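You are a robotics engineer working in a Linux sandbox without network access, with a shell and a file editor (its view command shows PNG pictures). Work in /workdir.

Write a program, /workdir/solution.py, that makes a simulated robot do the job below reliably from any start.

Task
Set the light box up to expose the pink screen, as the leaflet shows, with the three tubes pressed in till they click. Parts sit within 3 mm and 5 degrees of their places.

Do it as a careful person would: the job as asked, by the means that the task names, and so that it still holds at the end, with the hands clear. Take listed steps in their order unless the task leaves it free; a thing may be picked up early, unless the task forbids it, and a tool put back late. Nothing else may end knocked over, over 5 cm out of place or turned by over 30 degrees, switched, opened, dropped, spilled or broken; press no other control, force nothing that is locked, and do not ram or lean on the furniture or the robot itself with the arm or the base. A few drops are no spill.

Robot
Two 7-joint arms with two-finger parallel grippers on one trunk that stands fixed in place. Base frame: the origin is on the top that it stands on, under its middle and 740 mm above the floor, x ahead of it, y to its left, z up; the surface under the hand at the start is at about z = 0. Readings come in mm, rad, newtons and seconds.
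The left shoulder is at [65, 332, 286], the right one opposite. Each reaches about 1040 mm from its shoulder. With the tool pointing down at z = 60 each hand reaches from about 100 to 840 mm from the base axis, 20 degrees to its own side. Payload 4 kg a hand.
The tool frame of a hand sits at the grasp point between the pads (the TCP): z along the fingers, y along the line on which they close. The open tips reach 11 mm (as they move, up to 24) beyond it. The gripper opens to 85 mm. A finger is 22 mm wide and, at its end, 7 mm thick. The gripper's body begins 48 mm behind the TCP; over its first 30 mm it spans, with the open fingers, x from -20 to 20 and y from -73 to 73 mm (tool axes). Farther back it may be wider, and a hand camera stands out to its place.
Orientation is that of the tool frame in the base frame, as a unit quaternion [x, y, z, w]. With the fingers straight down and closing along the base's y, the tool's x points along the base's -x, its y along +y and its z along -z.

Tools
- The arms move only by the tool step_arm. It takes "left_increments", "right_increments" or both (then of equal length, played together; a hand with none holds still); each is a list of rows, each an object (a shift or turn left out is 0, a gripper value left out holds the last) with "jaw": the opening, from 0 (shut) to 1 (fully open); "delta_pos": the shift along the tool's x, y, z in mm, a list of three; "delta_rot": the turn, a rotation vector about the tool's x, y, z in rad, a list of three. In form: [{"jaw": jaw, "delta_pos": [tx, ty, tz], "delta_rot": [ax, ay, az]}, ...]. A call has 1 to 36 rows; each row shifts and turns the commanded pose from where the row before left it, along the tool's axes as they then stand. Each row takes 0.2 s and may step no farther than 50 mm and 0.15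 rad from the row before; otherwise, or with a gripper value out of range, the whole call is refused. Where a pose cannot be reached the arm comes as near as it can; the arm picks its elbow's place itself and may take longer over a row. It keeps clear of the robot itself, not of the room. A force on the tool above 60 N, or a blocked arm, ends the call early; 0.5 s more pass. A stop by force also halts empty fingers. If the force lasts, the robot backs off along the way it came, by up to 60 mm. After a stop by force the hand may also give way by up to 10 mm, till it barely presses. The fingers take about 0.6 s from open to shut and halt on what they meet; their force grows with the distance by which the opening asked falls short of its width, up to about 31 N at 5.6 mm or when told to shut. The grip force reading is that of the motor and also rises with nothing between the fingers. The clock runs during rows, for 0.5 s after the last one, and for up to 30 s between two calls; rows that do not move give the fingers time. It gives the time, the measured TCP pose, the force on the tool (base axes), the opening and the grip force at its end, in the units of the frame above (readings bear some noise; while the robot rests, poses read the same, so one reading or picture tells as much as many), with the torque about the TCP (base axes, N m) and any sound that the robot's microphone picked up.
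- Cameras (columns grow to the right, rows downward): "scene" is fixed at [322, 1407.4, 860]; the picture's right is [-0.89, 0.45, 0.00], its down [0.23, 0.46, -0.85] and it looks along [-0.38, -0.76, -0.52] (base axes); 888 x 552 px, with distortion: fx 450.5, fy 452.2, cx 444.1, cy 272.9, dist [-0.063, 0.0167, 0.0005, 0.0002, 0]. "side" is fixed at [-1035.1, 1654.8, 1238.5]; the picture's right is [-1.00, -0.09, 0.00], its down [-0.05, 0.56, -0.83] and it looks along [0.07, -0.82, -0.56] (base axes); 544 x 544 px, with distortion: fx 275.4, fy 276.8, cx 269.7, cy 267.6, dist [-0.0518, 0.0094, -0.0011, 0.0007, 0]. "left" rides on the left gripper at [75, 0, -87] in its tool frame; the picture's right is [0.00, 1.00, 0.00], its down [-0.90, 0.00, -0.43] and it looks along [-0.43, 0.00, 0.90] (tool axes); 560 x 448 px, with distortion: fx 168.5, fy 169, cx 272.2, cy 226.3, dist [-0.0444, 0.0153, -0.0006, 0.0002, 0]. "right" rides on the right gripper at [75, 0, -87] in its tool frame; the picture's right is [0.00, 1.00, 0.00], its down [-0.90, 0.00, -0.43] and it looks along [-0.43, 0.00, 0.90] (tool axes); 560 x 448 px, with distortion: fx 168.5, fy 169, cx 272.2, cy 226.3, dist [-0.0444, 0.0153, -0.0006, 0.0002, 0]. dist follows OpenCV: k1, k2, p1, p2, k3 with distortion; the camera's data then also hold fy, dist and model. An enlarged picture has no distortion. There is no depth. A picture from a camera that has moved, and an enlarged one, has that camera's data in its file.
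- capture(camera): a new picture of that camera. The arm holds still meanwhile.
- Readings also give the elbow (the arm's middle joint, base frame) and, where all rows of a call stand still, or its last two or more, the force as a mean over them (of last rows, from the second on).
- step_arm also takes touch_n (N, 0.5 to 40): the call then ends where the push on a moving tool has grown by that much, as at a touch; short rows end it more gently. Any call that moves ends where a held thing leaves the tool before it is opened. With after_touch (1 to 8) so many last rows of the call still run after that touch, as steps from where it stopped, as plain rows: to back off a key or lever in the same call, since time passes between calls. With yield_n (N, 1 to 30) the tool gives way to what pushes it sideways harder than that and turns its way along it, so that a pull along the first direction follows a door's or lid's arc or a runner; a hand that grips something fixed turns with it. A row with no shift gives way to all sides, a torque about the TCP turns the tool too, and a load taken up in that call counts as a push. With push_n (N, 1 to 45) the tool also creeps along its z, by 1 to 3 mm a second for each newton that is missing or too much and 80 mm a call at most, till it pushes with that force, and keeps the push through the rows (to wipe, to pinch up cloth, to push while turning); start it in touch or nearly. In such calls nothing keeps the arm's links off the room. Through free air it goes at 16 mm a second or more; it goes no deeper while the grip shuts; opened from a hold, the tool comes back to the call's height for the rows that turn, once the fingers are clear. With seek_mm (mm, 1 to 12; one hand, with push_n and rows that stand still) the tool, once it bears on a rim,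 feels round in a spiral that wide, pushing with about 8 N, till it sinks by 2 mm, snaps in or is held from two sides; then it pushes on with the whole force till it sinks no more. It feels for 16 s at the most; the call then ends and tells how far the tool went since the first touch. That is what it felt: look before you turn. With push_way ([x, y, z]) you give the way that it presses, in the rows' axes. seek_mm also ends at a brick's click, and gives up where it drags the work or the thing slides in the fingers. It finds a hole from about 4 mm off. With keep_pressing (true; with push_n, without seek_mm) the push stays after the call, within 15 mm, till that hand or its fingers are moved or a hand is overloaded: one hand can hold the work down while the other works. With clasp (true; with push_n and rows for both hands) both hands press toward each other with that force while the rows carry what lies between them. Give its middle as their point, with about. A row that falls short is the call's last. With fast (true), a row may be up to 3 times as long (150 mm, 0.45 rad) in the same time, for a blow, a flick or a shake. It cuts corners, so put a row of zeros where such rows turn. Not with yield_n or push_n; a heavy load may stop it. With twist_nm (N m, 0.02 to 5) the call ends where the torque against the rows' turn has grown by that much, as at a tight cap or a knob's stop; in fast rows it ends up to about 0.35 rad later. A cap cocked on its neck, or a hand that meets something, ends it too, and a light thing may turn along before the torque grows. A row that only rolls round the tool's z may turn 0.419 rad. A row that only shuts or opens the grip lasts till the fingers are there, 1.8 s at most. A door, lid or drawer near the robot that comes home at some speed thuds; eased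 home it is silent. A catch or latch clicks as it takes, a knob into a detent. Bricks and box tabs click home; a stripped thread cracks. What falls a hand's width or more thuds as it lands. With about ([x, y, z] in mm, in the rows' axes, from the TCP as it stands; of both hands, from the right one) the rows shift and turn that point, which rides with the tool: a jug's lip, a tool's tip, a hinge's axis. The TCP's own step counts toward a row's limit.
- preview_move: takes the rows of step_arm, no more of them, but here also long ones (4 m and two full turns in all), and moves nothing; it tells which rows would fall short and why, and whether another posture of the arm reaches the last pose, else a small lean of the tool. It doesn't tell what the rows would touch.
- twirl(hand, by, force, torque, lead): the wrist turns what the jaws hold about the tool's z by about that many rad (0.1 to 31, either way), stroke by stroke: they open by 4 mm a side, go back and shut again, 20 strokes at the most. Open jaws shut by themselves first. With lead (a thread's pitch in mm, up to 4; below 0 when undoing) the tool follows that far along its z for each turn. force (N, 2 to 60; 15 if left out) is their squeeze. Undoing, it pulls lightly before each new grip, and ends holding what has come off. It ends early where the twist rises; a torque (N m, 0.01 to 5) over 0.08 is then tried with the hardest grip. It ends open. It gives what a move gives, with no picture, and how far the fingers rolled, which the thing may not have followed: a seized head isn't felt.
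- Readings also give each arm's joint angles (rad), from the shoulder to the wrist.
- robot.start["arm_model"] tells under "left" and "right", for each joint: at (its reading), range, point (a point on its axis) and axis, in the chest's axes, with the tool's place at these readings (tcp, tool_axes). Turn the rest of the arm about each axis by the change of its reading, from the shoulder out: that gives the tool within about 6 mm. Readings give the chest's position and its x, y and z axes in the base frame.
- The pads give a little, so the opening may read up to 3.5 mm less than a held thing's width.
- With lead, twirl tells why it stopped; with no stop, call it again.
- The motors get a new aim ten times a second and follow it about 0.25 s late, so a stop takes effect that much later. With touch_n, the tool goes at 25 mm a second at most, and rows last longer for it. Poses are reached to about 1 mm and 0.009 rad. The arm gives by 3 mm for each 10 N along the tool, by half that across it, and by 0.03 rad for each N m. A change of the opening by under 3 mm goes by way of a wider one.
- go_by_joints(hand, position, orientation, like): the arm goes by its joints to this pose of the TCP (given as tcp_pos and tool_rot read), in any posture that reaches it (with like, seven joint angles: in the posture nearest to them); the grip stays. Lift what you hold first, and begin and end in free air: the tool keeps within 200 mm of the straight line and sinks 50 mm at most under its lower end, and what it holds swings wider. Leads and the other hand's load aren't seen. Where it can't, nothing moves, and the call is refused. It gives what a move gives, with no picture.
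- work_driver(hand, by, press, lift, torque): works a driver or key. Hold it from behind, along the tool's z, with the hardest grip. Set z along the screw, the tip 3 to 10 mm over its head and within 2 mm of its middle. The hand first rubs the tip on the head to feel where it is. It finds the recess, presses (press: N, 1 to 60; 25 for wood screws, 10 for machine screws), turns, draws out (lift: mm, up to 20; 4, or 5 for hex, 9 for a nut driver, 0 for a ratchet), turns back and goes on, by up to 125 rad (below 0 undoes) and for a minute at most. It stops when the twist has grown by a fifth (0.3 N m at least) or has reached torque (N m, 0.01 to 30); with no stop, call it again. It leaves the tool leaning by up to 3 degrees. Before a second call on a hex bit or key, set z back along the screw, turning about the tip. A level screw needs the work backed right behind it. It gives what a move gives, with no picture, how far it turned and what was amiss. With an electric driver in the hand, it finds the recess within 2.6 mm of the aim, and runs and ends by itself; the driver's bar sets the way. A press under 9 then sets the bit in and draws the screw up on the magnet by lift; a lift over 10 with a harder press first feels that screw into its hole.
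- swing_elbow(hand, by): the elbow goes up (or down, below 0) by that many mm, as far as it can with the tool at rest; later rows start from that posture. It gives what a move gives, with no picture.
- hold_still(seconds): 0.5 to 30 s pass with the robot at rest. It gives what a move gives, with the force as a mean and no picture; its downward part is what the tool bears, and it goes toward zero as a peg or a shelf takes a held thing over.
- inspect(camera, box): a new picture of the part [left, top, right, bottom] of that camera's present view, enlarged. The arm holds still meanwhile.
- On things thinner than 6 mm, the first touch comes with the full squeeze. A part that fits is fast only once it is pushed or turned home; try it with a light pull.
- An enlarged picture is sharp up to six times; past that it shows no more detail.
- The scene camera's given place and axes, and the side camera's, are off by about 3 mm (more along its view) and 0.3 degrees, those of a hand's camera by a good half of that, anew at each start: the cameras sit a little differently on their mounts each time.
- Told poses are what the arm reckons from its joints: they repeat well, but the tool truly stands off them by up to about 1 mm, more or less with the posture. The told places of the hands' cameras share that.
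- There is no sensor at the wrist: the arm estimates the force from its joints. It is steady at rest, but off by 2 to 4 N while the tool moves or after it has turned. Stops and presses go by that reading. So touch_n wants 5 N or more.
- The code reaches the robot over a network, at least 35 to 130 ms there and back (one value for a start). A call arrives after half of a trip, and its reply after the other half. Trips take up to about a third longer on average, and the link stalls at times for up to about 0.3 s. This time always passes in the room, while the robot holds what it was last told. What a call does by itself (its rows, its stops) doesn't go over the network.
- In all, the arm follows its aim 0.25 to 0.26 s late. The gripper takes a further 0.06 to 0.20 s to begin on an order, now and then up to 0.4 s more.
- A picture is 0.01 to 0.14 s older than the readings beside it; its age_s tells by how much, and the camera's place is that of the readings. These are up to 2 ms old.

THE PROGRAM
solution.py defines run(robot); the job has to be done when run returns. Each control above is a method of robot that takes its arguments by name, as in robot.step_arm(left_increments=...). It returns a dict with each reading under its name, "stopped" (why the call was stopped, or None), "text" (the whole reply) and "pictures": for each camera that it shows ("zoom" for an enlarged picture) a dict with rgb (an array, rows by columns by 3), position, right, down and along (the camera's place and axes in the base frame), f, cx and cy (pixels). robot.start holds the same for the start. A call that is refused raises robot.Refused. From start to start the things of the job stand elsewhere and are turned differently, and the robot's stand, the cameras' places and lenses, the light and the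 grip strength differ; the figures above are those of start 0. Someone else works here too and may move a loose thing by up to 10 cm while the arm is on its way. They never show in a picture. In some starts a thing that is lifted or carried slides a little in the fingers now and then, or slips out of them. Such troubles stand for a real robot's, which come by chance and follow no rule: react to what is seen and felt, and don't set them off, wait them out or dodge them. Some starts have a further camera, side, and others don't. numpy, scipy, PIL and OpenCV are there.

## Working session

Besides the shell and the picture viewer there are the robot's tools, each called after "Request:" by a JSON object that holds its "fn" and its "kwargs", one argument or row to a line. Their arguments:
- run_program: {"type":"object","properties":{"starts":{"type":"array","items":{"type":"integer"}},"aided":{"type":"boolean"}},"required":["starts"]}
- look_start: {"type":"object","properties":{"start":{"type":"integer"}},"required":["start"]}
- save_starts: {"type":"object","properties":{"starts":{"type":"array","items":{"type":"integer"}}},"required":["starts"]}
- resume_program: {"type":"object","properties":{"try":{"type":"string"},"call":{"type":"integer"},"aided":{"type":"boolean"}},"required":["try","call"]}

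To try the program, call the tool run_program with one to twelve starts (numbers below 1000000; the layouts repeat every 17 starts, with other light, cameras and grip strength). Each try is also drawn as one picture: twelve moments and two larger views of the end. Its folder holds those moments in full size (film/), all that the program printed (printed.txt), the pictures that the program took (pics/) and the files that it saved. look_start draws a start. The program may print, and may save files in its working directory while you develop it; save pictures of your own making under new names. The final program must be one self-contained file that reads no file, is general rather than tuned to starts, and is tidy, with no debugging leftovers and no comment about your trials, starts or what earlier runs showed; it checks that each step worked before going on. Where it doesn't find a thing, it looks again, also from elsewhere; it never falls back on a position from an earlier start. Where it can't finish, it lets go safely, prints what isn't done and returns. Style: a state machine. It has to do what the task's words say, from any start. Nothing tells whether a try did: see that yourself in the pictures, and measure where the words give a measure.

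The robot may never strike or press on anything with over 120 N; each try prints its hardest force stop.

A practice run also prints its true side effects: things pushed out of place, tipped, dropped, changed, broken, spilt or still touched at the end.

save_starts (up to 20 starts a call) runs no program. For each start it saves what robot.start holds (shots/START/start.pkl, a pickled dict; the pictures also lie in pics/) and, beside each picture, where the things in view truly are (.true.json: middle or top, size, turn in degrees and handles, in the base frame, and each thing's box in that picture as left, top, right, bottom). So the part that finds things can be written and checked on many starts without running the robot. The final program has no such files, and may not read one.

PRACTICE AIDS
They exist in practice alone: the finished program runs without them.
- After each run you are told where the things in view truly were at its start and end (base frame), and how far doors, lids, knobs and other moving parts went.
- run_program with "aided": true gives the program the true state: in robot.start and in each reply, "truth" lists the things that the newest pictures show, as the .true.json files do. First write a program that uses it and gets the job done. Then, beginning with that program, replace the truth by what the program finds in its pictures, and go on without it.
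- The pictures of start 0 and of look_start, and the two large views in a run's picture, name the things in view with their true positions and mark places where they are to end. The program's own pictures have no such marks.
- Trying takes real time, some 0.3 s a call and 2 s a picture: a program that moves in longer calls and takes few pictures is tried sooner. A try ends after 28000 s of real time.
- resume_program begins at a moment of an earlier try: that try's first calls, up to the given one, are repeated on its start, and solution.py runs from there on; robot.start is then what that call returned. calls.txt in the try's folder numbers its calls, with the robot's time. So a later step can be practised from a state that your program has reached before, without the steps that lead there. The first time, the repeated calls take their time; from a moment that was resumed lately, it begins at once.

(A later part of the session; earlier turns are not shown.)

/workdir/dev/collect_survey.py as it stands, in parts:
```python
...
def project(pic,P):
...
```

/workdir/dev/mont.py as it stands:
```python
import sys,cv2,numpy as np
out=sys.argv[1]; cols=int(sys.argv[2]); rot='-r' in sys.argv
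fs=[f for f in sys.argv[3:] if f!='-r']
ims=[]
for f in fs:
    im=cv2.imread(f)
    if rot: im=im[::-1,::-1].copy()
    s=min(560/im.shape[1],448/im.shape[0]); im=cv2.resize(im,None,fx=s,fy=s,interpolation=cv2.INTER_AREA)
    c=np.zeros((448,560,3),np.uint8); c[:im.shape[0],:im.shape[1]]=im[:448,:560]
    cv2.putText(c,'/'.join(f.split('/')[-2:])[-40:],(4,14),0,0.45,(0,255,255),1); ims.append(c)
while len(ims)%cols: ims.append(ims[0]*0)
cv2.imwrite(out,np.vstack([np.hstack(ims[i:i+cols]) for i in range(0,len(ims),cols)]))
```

```bash
cd /workdir && cat dev/fing2.py && cat dev/cal1.py && ls runs/007_start0 runs/007_start0/* | head -60 && cat shots/0/pics/*scene.true.json | head -80
```

```text
import sys; sys.path.insert(0,'/workdir/dev')
from ortho import *
from scipy.optimize import least_squares
from scipy.ndimage import gaussian_filter1d
imgs=[]
for s in range(17):
    st=pickle.load(open(f'shots/{s}/start.pkl','rb'))
    for h in('left','right'): imgs.append((s,h,st['pictures'][h]))
al=np.array([-0.4307,0,0.9025]); ri=np.array([0,1.,0]); dn=np.cross(al,ri)
def cam(m):
    p=dict(imgs[0][2]); dR=Rot.from_rotvec(m[3:]).as_matrix()
    p['position']=np.array([75.1,0,-87.5])+m[:3]; p['along']=dR@al;p['right']=dR@ri;p['down']=dR@dn; return p
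c0=cam(np.zeros(6))
def back(px,x):
    uv=np.array(px)/3.5+[0,230]-0.36; d=ray(c0,uv)[0]; return c0['position']+d*(x-c0['position'][0])/d[0]
# right half of the median picture; (px a, px b, plane x); order gives dark side on the left of a->b
segs=[((1166,178),(1222,288),-11,-11),((1168,92),(1160,135),5,-5),((1243,335),(1203,430),19.5,19.5),
      ((1570,300),(1900,625),13.5,13.5),((1430,440),(1570,715),-13.5,-13.5),((1372,430),(1352,575),19.5,19.5),
      ((1015,376),(1065,375),10,10),((1380,655),(1460,745),20,20)]
E=np.array([[back(a,xa),back(b,xb)] for a,b,xa,xb in segs]); print(E.round(1))
def samples(E):
    t=np.linspace(0,1,8)[None,:,None]
    P=(E[:,:1]*(1-t)+E[:,1:]*t).reshape(-1,3); T=np.repeat(E[:,1]-E[:,0],8,0); T/=np.linalg.norm(T,axis=1)[:,None]
    return np.r_[P,P*[1,-1,1]],np.r_[T,T*[1,-1,1]]
sg=np.repeat([-1,-1,-1,1,-1,1,1,1],8); sg=np.r_[sg,-sg]
def measure(img,c,P,T,R):
    uv=project(c,P); t=project(c,P+T*0.5)-uv; t/=np.linalg.norm(t,axis=1)[:,None]; n=np.c_[t[:,1],-t[:,0]]*sg[:,None]
    k=np.arange(-R-4,R+4.01,0.5); l=np.arange(-2,3)
    q=(uv[:,None,None]+k[None,:,None,None]*n[:,None,None]+l[None,None,:,None]*t[:,None,None]).astype(np.float32).reshape(len(P),-1,2)
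    pr=cv2.remap(img.astype(np.float32).mean(2),q[...,0],q[...,1],cv2.INTER_LINEAR,borderMode=cv2.BORDER_REPLICATE).reshape(len(P),len(k),len(l)).mean(2)
    g=gaussian_filter1d(pr,1.6,axis=1,order=1)
    g2=g/(pr+20); g2[:,:8]=0; g2[:,-8:]=0
    i=g2.argmax(1).clip(1,len(k)-2); r=np.arange(len(P))
    for _ in range(3): i=(i+(g[r,i+1]>g[r,i])*1-(g[r,i-1]>g[r,i])*1).clip(1,len(k)-2)
    a,b,c=g[r,i-1],g[r,i],g[r,i+1]
    ok=(b>=a)&(b>=c)&(b>4)
    return uv+n*(k[i]+0.25*(a-c)/np.minimum(a-2*b+c,-1e-6))[:,None],n,ok
M=np.zeros((34,6)); E0=E.copy(); sig=np.array([1.5]*3+[0.003]*3)
for it,R in enumerate((14,10,5,3,2,2)):
    P,T=samples(E); obs=[measure(p['rgb'],cam(m),P,T,R) for (s,h,p),m in zip(imgs,M)]
    def r1(m,P,o): uv,n,ok=o; return ((project(cam(m),P)-uv)*n).sum(1)*ok/0.3
    for i in range(34): M[i]=least_squares(lambda m:np.r_[r1(m,P,obs[i]),m/sig],M[i],loss='cauchy',f_scale=3 if it<2 else 1.5,x_scale=sig).x
    if it>=2:
        def res(x):
            E=x[:48].reshape(8,2,3); MM=x[48:].reshape(34,6); P,T=samples(E)
            pr=np.r_[(E-E0).ravel()/3,(E[0,:,0]+11)/.1,(E[0,:,1]-42.5)/.3,(E[1,:,1]-42.5)/.3,((E-E0)[:,1]-(E-E0)[:,0])[:,0]/0.5]
            return np.r_[np.concatenate([r1(m,P,o) for m,o in zip(MM,obs)]),(MM/sig).ravel(),pr]
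        x=least_squares(res,np.r_[E.ravel(),M.ravel()],loss='soft_l1',f_scale=1.5,x_scale=np.r_[np.ones(48),np.tile(sig,34)],max_nfev=8).x
        E=x[:48].reshape(8,2,3); M=x[48:].reshape(34,6)
P,T=samples(E); print(E.round(2))
for (s,h,p),m,o in zip(imgs,M,obs):
    r=r1(m,P,o)*0.3
    print(s,h,m[:3].round(2),np.degrees(m[3:]).round(2),o[2].sum(),np.median(abs(r[o[2]])).round(2),(abs(r)>1).sum())
print(M.mean(0).round(4),M.std(0).round(4))
pickle.dump((E,M),open('dev/fing.pkl','wb'))
import sys; sys.path.insert(0,'/workdir/dev')
from ortho import *
from scipy.optimize import least_squares
from scipy.ndimage import gaussian_filter1d
def rect(a,b,z,n=24,m=0.06):
    P=[];T=[]
    for s in np.linspace(-1+m,1-m,n):
        for g in(-1,1):
            P+=[[s*a,g*b,z],[g*a,s*b,z]];T+=[[1,0,0],[0,1,0]]
    return np.array(P,float),np.array(T,float)
def adj(pic,m):
    q=dict(pic); h=pic['hand']; Rt=Rot.from_quat(pic['state'][h+'_tool_rot']).as_matrix()
    dR=Rot.from_rotvec(Rt@m[3:6]).as_matrix()
    q['position']=pic['position']+Rt@m[:3]
    for k in('right','down','along'): q[k]=dR@pic[k]
    return q
def measure(pic,P,T,R):
    uv=project(pic,P); t=project(pic,P+T*0.5)-uv; t/=np.linalg.norm(t,axis=1)[:,None]; n=np.c_[-t[:,1],t[:,0]]
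    k=np.arange(-R-4,R+4.01,0.5); l=np.arange(-3,4)
    q=uv[:,None,None]+k[None,:,None,None]*n[:,None,None]+l[None,None,:,None]*t[:,None,None]
    q=q.astype(np.float32).reshape(len(P),-1,2)
    pr=cv2.remap(pic['rgb'].astype(np.float32),q[...,0],q[...,1],cv2.INTER_LINEAR).reshape(len(P),len(k),len(l),3).mean(2)
    g=np.linalg.norm(gaussian_filter1d(pr,1.6,axis=1,order=1),axis=2)
    g2=g.copy(); g2[:,:8]=0; g2[:,-8:]=0
    i=g2.argmax(1).clip(1,len(k)-2); r=np.arange(len(P)); a,b,c=g[r,i-1],g[r,i],g[r,i+1]
    ok=(b>a)&(b>c)&(b>1.5)
    d=k[i]+0.5*0.5*(a-c)/np.minimum(a-2*b+c,-1e-6)
    H,W=pic['rgb'].shape[:2]
    ok&=(uv[:,0]>8)&(uv[:,0]<W-8)&(uv[:,1]>8)&(uv[:,1]<H-8)
    h=pic['hand']; Rt=Rot.from_quat(pic['state'][h+'_tool_rot']).as_matrix()
    v=(P-pic['position'])@Rt
    ok&=v[:,0]/v[:,2]>-0.68
    return uv+n*d[:,None],n,ok
def model(g,b):
    P1,T1=rect(120+g[0],85+g[1],52+g[2]);P2,T2=rect(96+g[3],73+g[4],52+g[2])
    R=Rot.from_euler('z',b[2],degrees=True).as_matrix()
    return np.r_[P1,P2]@R.T+[b[0],b[1],0],np.r_[T1,T2]@R.T
if __name__=='__main__':
  for d in ('runs/004_start0/','runs/004_start3/'):
   for h in('right','left'):
    for pre in('calz','cal'):
        pics=[L(d+f'{pre}_{h}_{i}') for i in range(6)]
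        x=np.zeros(14); x[6:9]=[361,65,-90]
        for R in (8,4,2,2):
            P,T=model(x[9:],x[6:9]); obs=[measure(adj(p,x[:6]),P,T,R*p['f']/400+1) for p in pics]
            def res(x,split=False):
                P,T=model(x[9:],x[6:9]); out=[]
                for p,(uv,n,ok) in zip(pics,obs):
                    out.append((((project(adj(p,x[:6]),P)-uv)*n).sum(1)*200/p['f'])[ok])
                if split: return out
                return np.r_[np.concatenate(out),x[:3]/10,x[3:6]*57/1,x[9]*10]
            x=least_squares(res,x,loss='cauchy',f_scale=0.3,x_scale=[1]*3+[0.005]*3+[1]*8).x
        print(d,h,pre,'mount',x[:3].round(2),np.degrees(x[3:6]).round(2),'box',x[6:9].round(2),'g',x[9:].round(2),'mad',[round(float(np.median(abs(r))),2) for r in res(x,True)])
        pickle.dump(x,open(d+f'x_{pre}_{h}.pkl','wb'))
runs/007_start0/calls.txt
runs/007_start0/film.png
runs/007_start0/printed.txt
runs/007_start0/solution.py
runs/007_start0/start.pkl
runs/007_start0/sv_left_0.pkl
runs/007_start0/sv_left_1.pkl
runs/007_start0/sv_left_2.pkl
runs/007_start0/sv_left_3.pkl
runs/007_start0/sv_right_0.pkl
runs/007_start0/sv_right_1.pkl
runs/007_start0/sv_right_2.pkl
runs/007_start0/sv_right_3.pkl

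runs/007_start0:
calls.txt
film
film.png
pics
printed.txt
solution.py
start.pkl
sv_left_0.pkl
sv_left_1.pkl
sv_left_2.pkl
sv_left_3.pkl
sv_right_0.pkl
sv_right_1.pkl
sv_right_2.pkl
sv_right_3.pkl

runs/007_start0/film:
00_0s.png
01_8s.png
02_14s.png
03_14s.png
04_20s.png
05_26s.png
06_32s.png
07_39s.png
08_46s.png
09_46s.png
10_56s.png
11_57s.png

runs/007_start0/pics:
000_left.json
000_left.png
000_right.json
000_right.png
000_scene.json
000_scene.png
000_side.json
000_side.png
006_left.json
006_left.png
009_left.json
009_left.png
013_left.json
013_left.png
{"time_s": 0.0, "things": [{"name": "framed film glass", "centre": [398.0, 382.0, 17.0], "size": [240.0, 170.0, 16.0], "yaw": -86.0, "tilt": 0, "foot_top_z": [9.0, 25.0], "box": [207, 336, 291, 420]}, {"name": "coated screen", "centre": [435.0, -227.0, 21.0], "size": [189.0, 143.0, 24.0], "yaw": -87.0, "tilt": 0, "foot_top_z": [9.0, 33.0], "box": [195, 252, 243, 291]}, {"name": "pressure pad", "centre": [286.0, -204.0, 43.0], "size": [146.0, 100.0, 68.0], "yaw": 104.0, "tilt": 0, "foot_top_z": [9.0, 77.0], "box": [241, 246, 281, 278]}, {"name": "ring weight", "centre": [61.0, -139.0, 14.0], "size": [42.0, 42.0, 28.0], "yaw": 61.0, "tilt": 0, "foot_top_z": [0.0, 28.0], "box": [317, 254, 330, 266]}, {"name": "ring weight", "centre": [215.0, -54.0, 14.0], "size": [42.0, 42.0, 28.0], "yaw": -136.0, "tilt": 0, "foot_top_z": [0.0, 28.0], "box": [281, 274, 294, 287]}, {"name": "lamp tube", "centre": [167.0, 48.0, 8.0], "size": [144.0, 16.0, 16.0], "yaw": -167.0, "tilt": 0, "foot_top_z": [0.0, 16.0], "box": [286, 283, 327, 302]}, {"name": "lamp tube", "centre": [135.0, 196.0, 8.0], "size": [144.0, 16.0, 16.0], "yaw": 49.0, "tilt": 1, "foot_top_z": [0.0, 16.0], "box": [314, 299, 339, 329]}, {"name": "lamp tube", "centre": [219.0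, 374.0, 17.0], "size": [144.0, 16.0, 16.0], "yaw": 148.0, "tilt": 9, "foot_top_z": [7.0, 26.0], "box": [287, 348, 338, 357]}, {"name": "tube board", "centre": [334.0, 378.0, 12.0], "size": [260.0, 310.0, 23.0], "yaw": -86.0, "tilt": 0, "foot_top_z": [0.0, 23.0], "box": [207, 324, 343, 426]}, {"name": "light box", "centre": [361.0, 65.0, 33.0], "size": [240.0, 170.0, 65.0], "yaw": -90.0, "tilt": 0, "foot_top_z": [0.0, 65.0], "box": [216, 276, 282, 340]}, {"name": "pad board", "centre": [360.0, -232.0, 5.0], "size": [250.0, 310.0, 9.0], "yaw": -87.0, "tilt": 0, "foot_top_z": [0.0, 9.0], "box": [193, 245, 289, 298]}, {"name": "light box leaflet", "centre": [644.0, 140.0, 133.0], "size": [420.0, 193.0, 265.0], "yaw": -89.0, "tilt": 0, "foot_top_z": [0.0, 265.0], "box": [83, 245, 190, 414]}, {"name": "blue t-shirt", "centre": [380.0, 682.0, 36.0], "corners": [[284.0, 700.0, 11.0], [432.0, 577.0, 5.0], [471.0, 654.0, 13.0], [319.0, 785.0, 6.0]], "top_z": 125.0, "own_corners": [[301.0, 683.0, 2.0], [373.0, 693.0, 2.0], [427.0, 590.0, 1.0], [325.0, 765.0, 1.0]], "lies_open": 0.19, "neck": [463.0, 669.0, 5.0], "box": [225, 412, 323, 504]}]}
```

View /workdir/start0/pics/000_right.png

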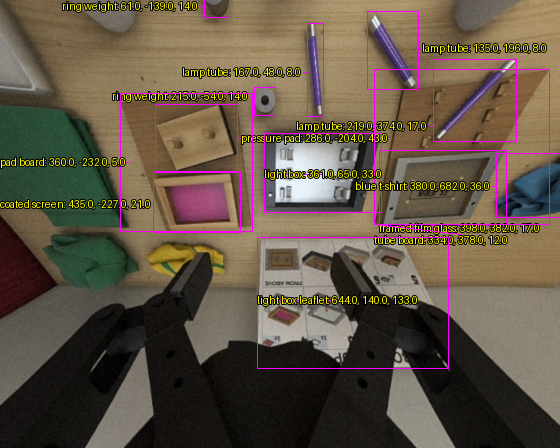

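```bash
cd /workdir && python - <<'E'
import pickle,cv2,numpy as np
d='runs/007_start4/'
ims=[pickle.load(open(d+f'sv_{h}_{i}.pkl','rb'))['rgb'][:300,:,::-1] for h in('left','right') for i in range(4)]
cv2.imwrite('/tmp/a.png',np.vstack([np.hstack(ims[i:i+2]) for i in range(0,8,2)]))
E
ls runs/003_start0 runs/005_start0; python dev/mont.py /tmp/b.png 3 runs/003_start0/{box*_z,scr_z,pad_z,ring_z,gl_*,tube_z}.png
```

```text
runs/003_start0:
box0.pkl
box0.png
box1.pkl
box1.png
box_all.pkl
box_all.png
box_clipL.pkl
box_clipL.png
box_clipL2.pkl
box_clipL2.png
box_clipR.pkl
box_clipR.png
box_pinL.pkl
box_pinL.png
box_pinL2.pkl
box_pinL2.png
box_pinR.pkl
box_pinR.png
calls.txt
film
film.png
gl0.pkl
gl0.png
gl_h1.pkl
gl_h1.png
gl_h2.pkl
gl_h2.png
gl_side.pkl
gl_side.png
gl_z.pkl
gl_z.png
leaf0.pkl
leaf0.png
leaf_00.pkl
leaf_00.png
leaf_01.pkl
leaf_01.png
leaf_02.pkl
leaf_02.png
leaf_03.pkl
leaf_03.png
leaf_10.pkl
leaf_10.png
leaf_11.pkl
leaf_11.png
leaf_12.pkl
leaf_12.png
leaf_13.pkl
leaf_13.png
pad0.pkl
pad0.png
pad_z.pkl
pad_z.png
pad_z2.pkl
pad_z2.png
pics
printed.txt
ring_z.pkl
ring_z.png
scr0.pkl
scr0.png
scr_z.pkl
scr_z.png
solution.py
tube0.pkl
tube0.png
tube_z.pkl
tube_z.png

runs/005_start0:
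calls.txt
film
film.png
g_grip.pkl
g_grip.png
g_held.pkl
g_held.png
g_held2.pkl
g_held2.png
g_hover.pkl
g_hover.png
pics
printed.txt
solution.py
t_done.pkl
t_done.png
t_held.pkl
t_held.png
t_hover.pkl
t_hover.png
t_in.pkl
t_in.png
t_over.pkl
t_over.png[ WARN:0@0.007] global loadsave.cpp:275 findDecoder imread_('runs/003_start0/box*_z.png'): can't open/read file: check file path/integrity
Traceback (most recent call last):
  File "/workdir/dev/mont.py", line 8, in <module>
    s=min(560/im.shape[1],448/im.shape[0]); im=cv2.resize(im,None,fx=s,fy=s,interpolation=cv2.INTER_AREA)
              ^^^^^^^^
AttributeError: 'NoneType' object has no attribute 'shape'
```

View /tmp/a.png

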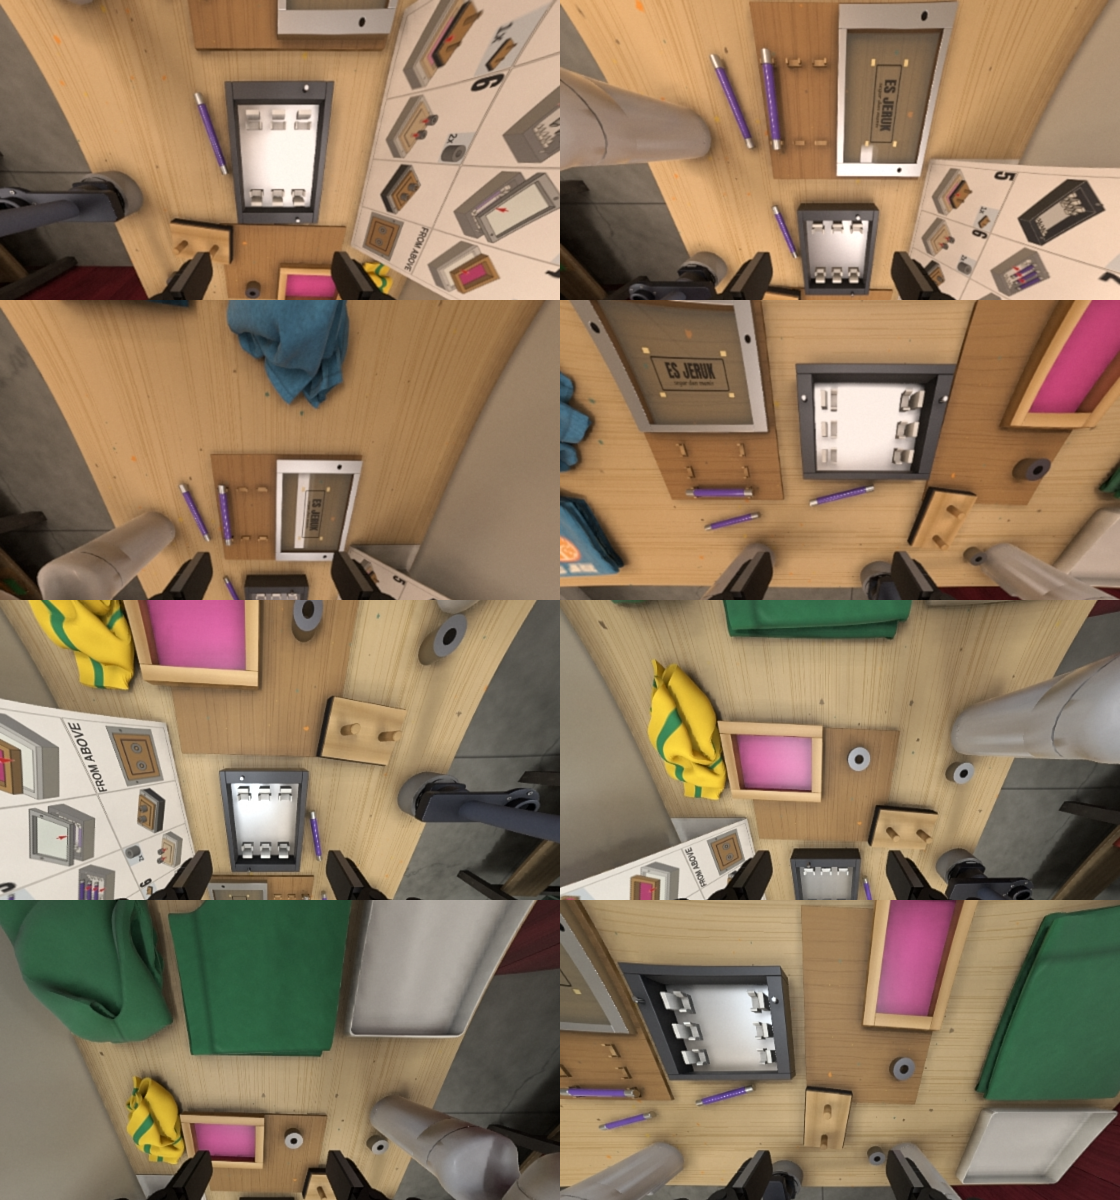

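```bash
cd /workdir && python dev/mont.py /tmp/b.png 3 runs/003_start0/{box_all,box_clipL,box_pinL,scr_z,pad_z,pad_z2,ring_z,gl_z,tube_z}.png; python dev/mont.py /tmp/c.png 3 runs/005_start0/{t_hover,t_held,t_over,t_in,t_done,g_hover,g_grip,g_held,g_held2}.png
```

```text
(no output)
```

View /tmp/b.png

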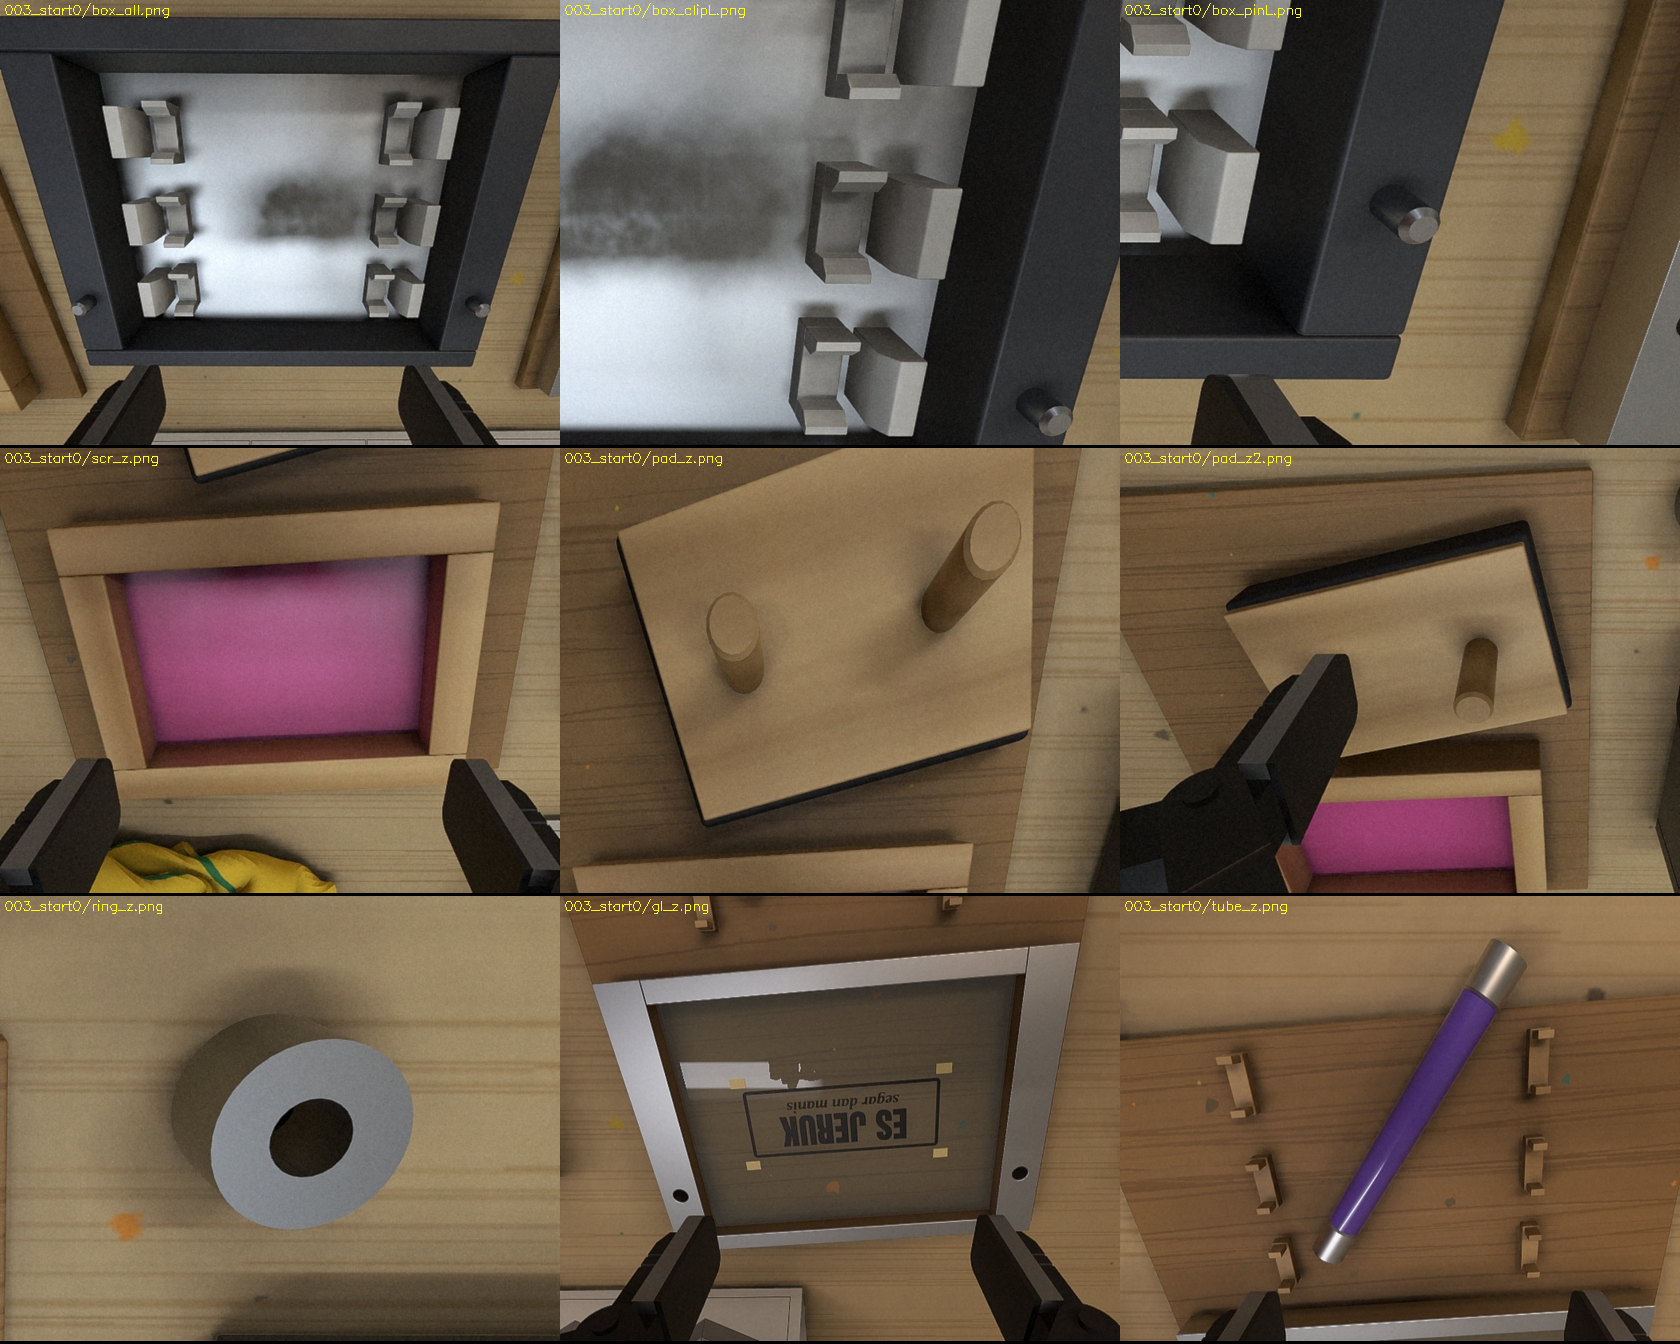

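View /tmp/c.png

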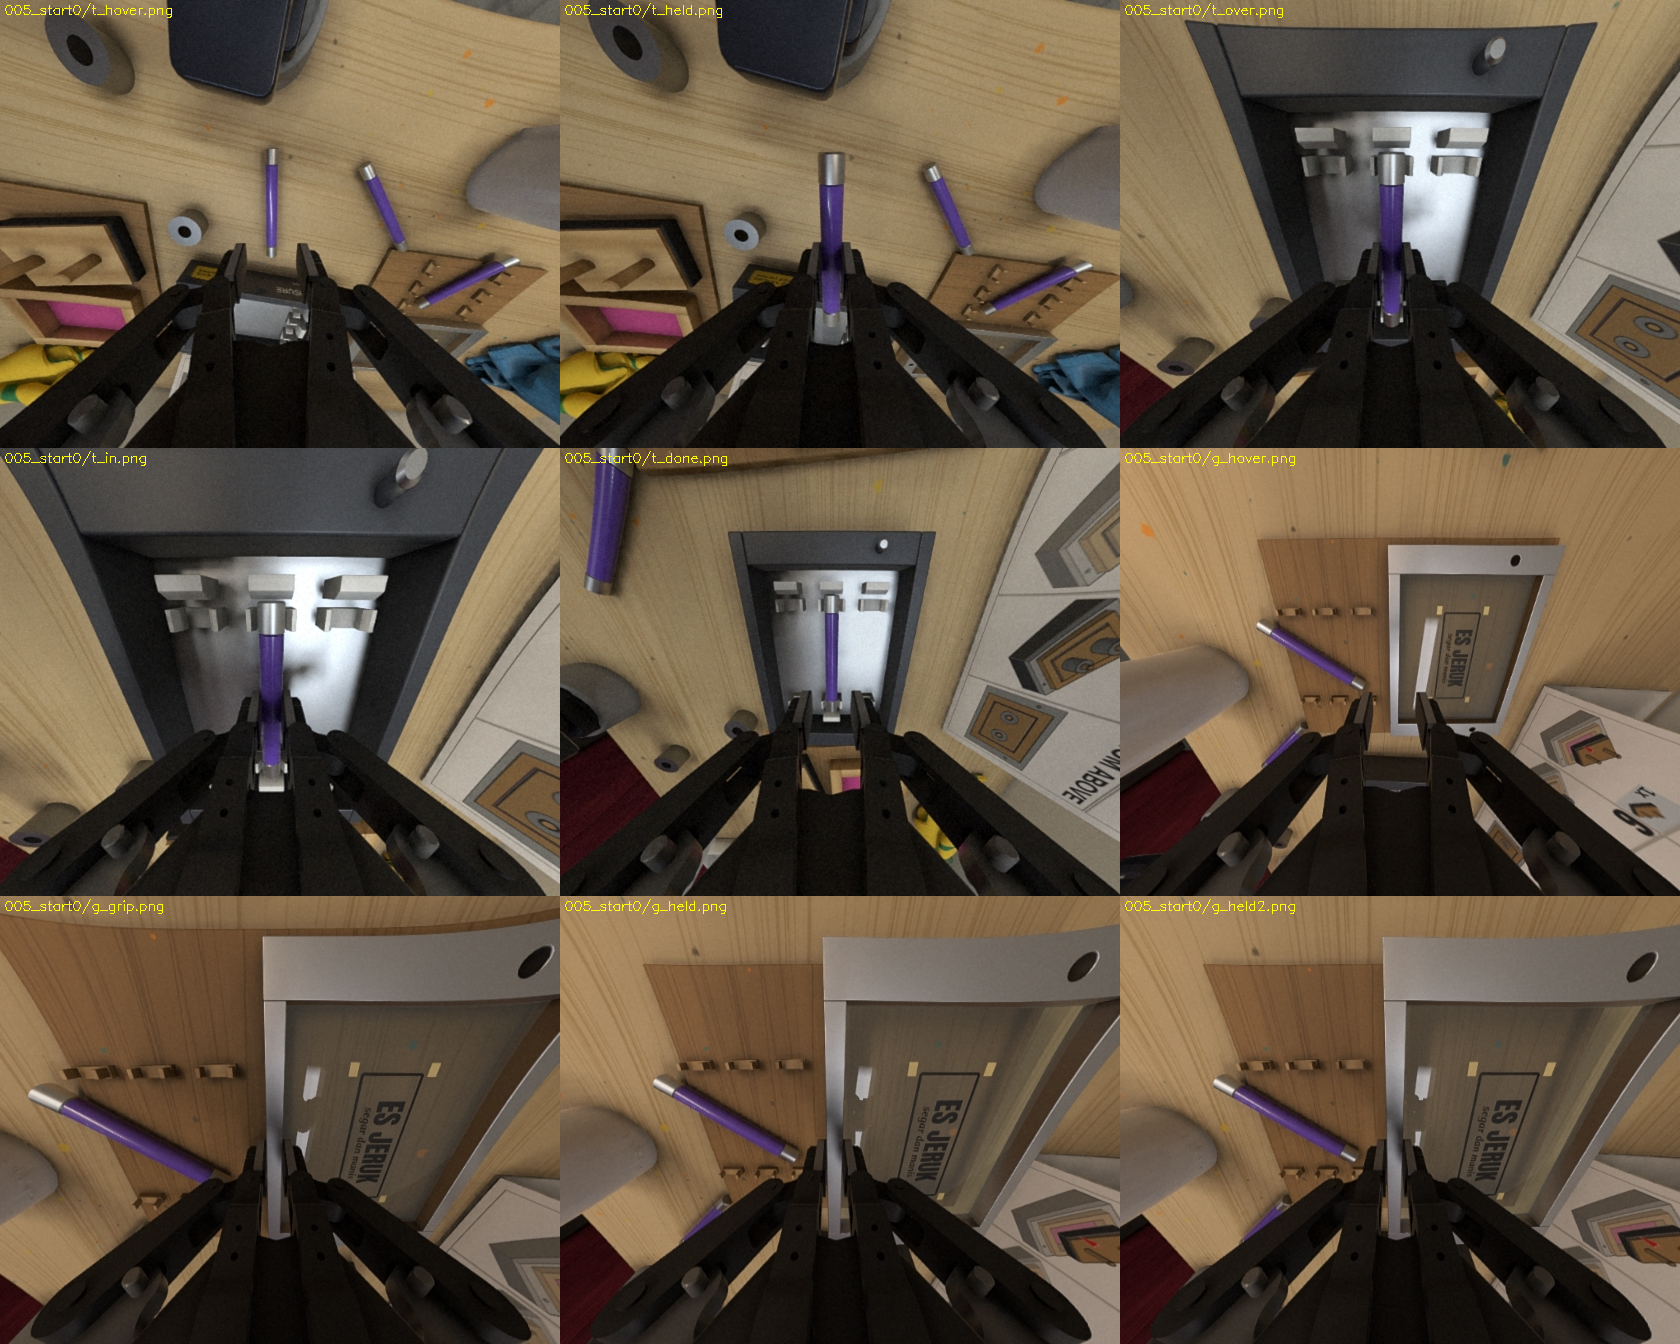

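```bash
cd /workdir && cat > dev/data.py <<'E'
import sys,glob,json,pickle,os
sys.path.insert(0,'/workdir/dev')
import numpy as np
def truth(s):
    out={}
    for f in sorted(glob.glob(f'/workdir/shots/{s}/pics/*.true.json')):
        for t in json.load(open(f))['things']:
            out[(t['name'],tuple(t['centre']))]=t
    return list(out.values())
def rundir(s): return f'/workdir/runs/{"007" if s<9 else "008"}_start{s}/'
def survey(s): return [pickle.load(open(rundir(s)+f'sv_{h}_{i}.pkl','rb')) for h in('left','right') for i in range(4)]
E
cat > /tmp/col.py <<'E'
import sys; sys.path.insert(0,'/workdir/dev')
from data import *; from ortho import *
pts={'lamp tube':[('purple',[(x,0,0) for x in(-40,-20,0,20,40)],0),('cap',[(64,0,0),(-64,0,0)],0)],
'coated screen':[('pink',[(x,y,-10) for x in(-30,0,30) for y in(-15,15)],0),('frame',[(x,y,12) for x in(-60,0,60) for y in(-61,61)],0)],
'framed film glass':[('metal',[(x,y,8) for x in(-108,108) for y in(-60,-20,0,20,65)],0),('pane',[(x,y,-3) for x in(-70,70) for y in(-45,45)],0)],
'ring weight':[('ring',[(15,0,14),(-15,0,14),(0,15,14),(0,-15,14)],0),('hole',[(0,0,14)],0)],
'pressure pad':[('pad',[(x,y,-10) for x in(-60,0,60) for y in(-35,35)],0)],
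'light box':[('rim',[(x,y,19.5) for x in(-108,108) for y in(-60,-20,0,20,65)],0),('floor',[(x,y,-28) for x in(-20,0,20) for y in(-22,22)],0)],
'tube board':[('tboard',[(x,y,-3) for x in(-110,-90,0,90,110) for y in(-140,-100,-50)],0)],
'pad board':[('pboard',[(x,y,4) for x in(-115,115) for y in(-140,-100,0,100,140)],0)],
'light box leaflet':[('leaf',[(x,-90,-120) for x in range(-200,201,40)],0)]}
res={}
for s in range(17):
    T=truth(s)
    for p in survey(s):
        im=cv2.GaussianBlur(p['rgb'].astype(np.float32),(0,0),0.7)+4
        lg=np.log(im); F=np.dstack([lg[...,0]-lg[...,1],lg[...,2]-lg[...,1],lg.mean(2)])
        def samp(P):
            uv=project(p,P); z=(P-p['position'])@p['along']; ok=(z>50)&(uv[:,0]>2)&(uv[:,0]<557)&(uv[:,1]>2)&(uv[:,1]<245)&(np.linalg.norm(P-p['position'],axis=1)<520)
            uv=np.rint(uv[ok]).astype(int); return F[uv[:,1],uv[:,0]]
        g=np.array([(x,y,0) for x in range(100,520,10) for y in range(-500,600,10)],float)
        w=samp(g); w=w[(w[:,0]-w[:,1])>0.25]; w=w[w[:,2]>np.median(w[:,2])]; wood=np.median(w,0)
        res.setdefault('wood_abs',[]).append(wood)
        if s<17 and p is not None and len(res['wood_abs'])%4==1: print(s,p['hand'],wood.round(2),end=' | ')
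        for t in T:
            for n,P,_ in pts.get(t['name'],[]):
                P=np.array(t['centre'])+np.array(P,float)@Rot.from_euler('z',t['yaw'],degrees=True).as_matrix().T
                v=samp(P)
                if len(v): res.setdefault(n,[]).append(np.median(v,0)-wood)
print()
for n,v in res.items():
    v=np.array(v); print(n.ljust(9),len(v),*[np.percentile(v[:,i],[2,15,50,85,98]).round(2) for i in range(3)])
E
python /tmp/col.py
```

```text
0 left [ 0.19 -0.32  4.84] | 0 right [ 0.14 -0.29  4.95] | 1 left [ 0.17 -0.33  4.87] | 1 right [ 0.21 -0.35  4.95] | 2 left [ 0.2  -0.34  4.84] | 2 right [ 0.18 -0.34  4.88] | 3 left [ 0.15 -0.29  4.92] | 3 right [ 0.17 -0.3   4.99] | 4 left [ 0.25 -0.37  4.98] | 4 right [ 0.15 -0.29  5.07] | 5 left [ 0.2  -0.33  5.03] | 5 right [ 0.16 -0.27  4.97] | 6 left [ 0.18 -0.33  4.74] | 6 right [ 0.25 -0.36  4.97] | 7 left [ 0.17 -0.32  5.01] | 7 right [ 0.18 -0.32  5.09] | 8 left [ 0.16 -0.29  4.92] | 8 right [ 0.26 -0.34  5.1 ] | 9 left [ 0.2  -0.35  4.93] | 9 right [ 0.2  -0.35  4.97] | 10 left [ 0.19 -0.3   5.06] | 10 right [ 0.15 -0.29  4.93] | 11 left [ 0.2  -0.34  4.87] | 11 right [ 0.18 -0.34  5.19] | 12 left [ 0.19 -0.33  5.01] | 12 right [ 0.2  -0.32  4.81] | 13 left [ 0.17 -0.29  5.09] | 13 right [ 0.17 -0.34  4.98] | 14 left [ 0.17 -0.33  4.93] | 14 right [ 0.2  -0.35  5.  ] | 15 left [ 0.18 -0.3   5.21] | 15 right [ 0.16 -0.27  4.92] | 16 left [ 0.14 -0.31  4.85] | 16 right [ 0.16 -0.31  4.92] | 
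wood_abs  136 [0.14 0.16 0.19 0.21 0.26] [-0.37 -0.35 -0.33 -0.29 -0.26] [4.76 4.84 4.93 5.06 5.2 ]
metal     73 [-0.21 -0.19 -0.15 -0.12 -0.1 ] [0.22 0.25 0.29 0.34 0.36] [-0.16 -0.05  0.22  0.46  0.58]
ring      120 [-0.18 -0.14 -0.11 -0.07  0.03] [0.11 0.2  0.27 0.31 0.34] [-0.96 -0.65 -0.29  0.11  0.3 ]
hole      113 [-0.14 -0.06  0.01  0.08  0.2 ] [-0.18 -0.06  0.11  0.22  0.29] [-2.26 -1.92 -1.65 -1.22 -0.46]
purple    186 [-0.05  0.05  0.11  0.15  0.18] [0.54 0.81 0.9  0.99 1.05] [-0.68 -0.48 -0.29 -0.16 -0.01]
cap       201 [-0.17 -0.15 -0.12 -0.07  0.03] [0.06 0.21 0.26 0.3  0.35] [-0.55 -0.19  0.08  0.3   0.42]
tboard    72 [0.09 0.1  0.11 0.12 0.13] [-0.13 -0.11 -0.09 -0.07 -0.06] [-0.45 -0.37 -0.31 -0.28 -0.24]
rim       86 [-0.19 -0.18 -0.17 -0.15 -0.14] [0.3  0.32 0.33 0.35 0.37] [-0.62 -0.58 -0.51 -0.32 -0.28]
floor     75 [-0.21 -0.19 -0.18 -0.14 -0.12] [0.25 0.27 0.32 0.34 0.35] [0.14 0.34 0.48 0.6  0.64]
pboard    90 [0.06 0.08 0.09 0.1  0.11] [-0.11 -0.1  -0.08 -0.05 -0.04] [-0.48 -0.34 -0.3  -0.25 -0.19]
leaf      69 [-0.11 -0.1  -0.1  -0.09 -0.08] [0.19 0.21 0.22 0.23 0.24] [0.01 0.14 0.21 0.24 0.29]
pane      64 [-0.1  -0.07 -0.05 -0.03 -0.02] [0.05 0.07 0.09 0.13 0.15] [-0.46 -0.39 -0.34 -0.28 -0.22]
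pink      69 [0.33 0.35 0.48 0.65 0.72] [0.56 0.57 0.65 0.77 0.82] [-0.17 -0.09  0.02  0.14  0.17]
frame     77 [-0.01  0.01  0.03  0.04  0.05] [-0.08 -0.06 -0.03  0.    0.01] [-0.    0.07  0.11  0.15  0.19]
pad       82 [0.02 0.04 0.05 0.06 0.07] [-0.12 -0.11 -0.08 -0.06 -0.05] [-0.17 -0.11 -0.06 -0.02  0.  ]
```

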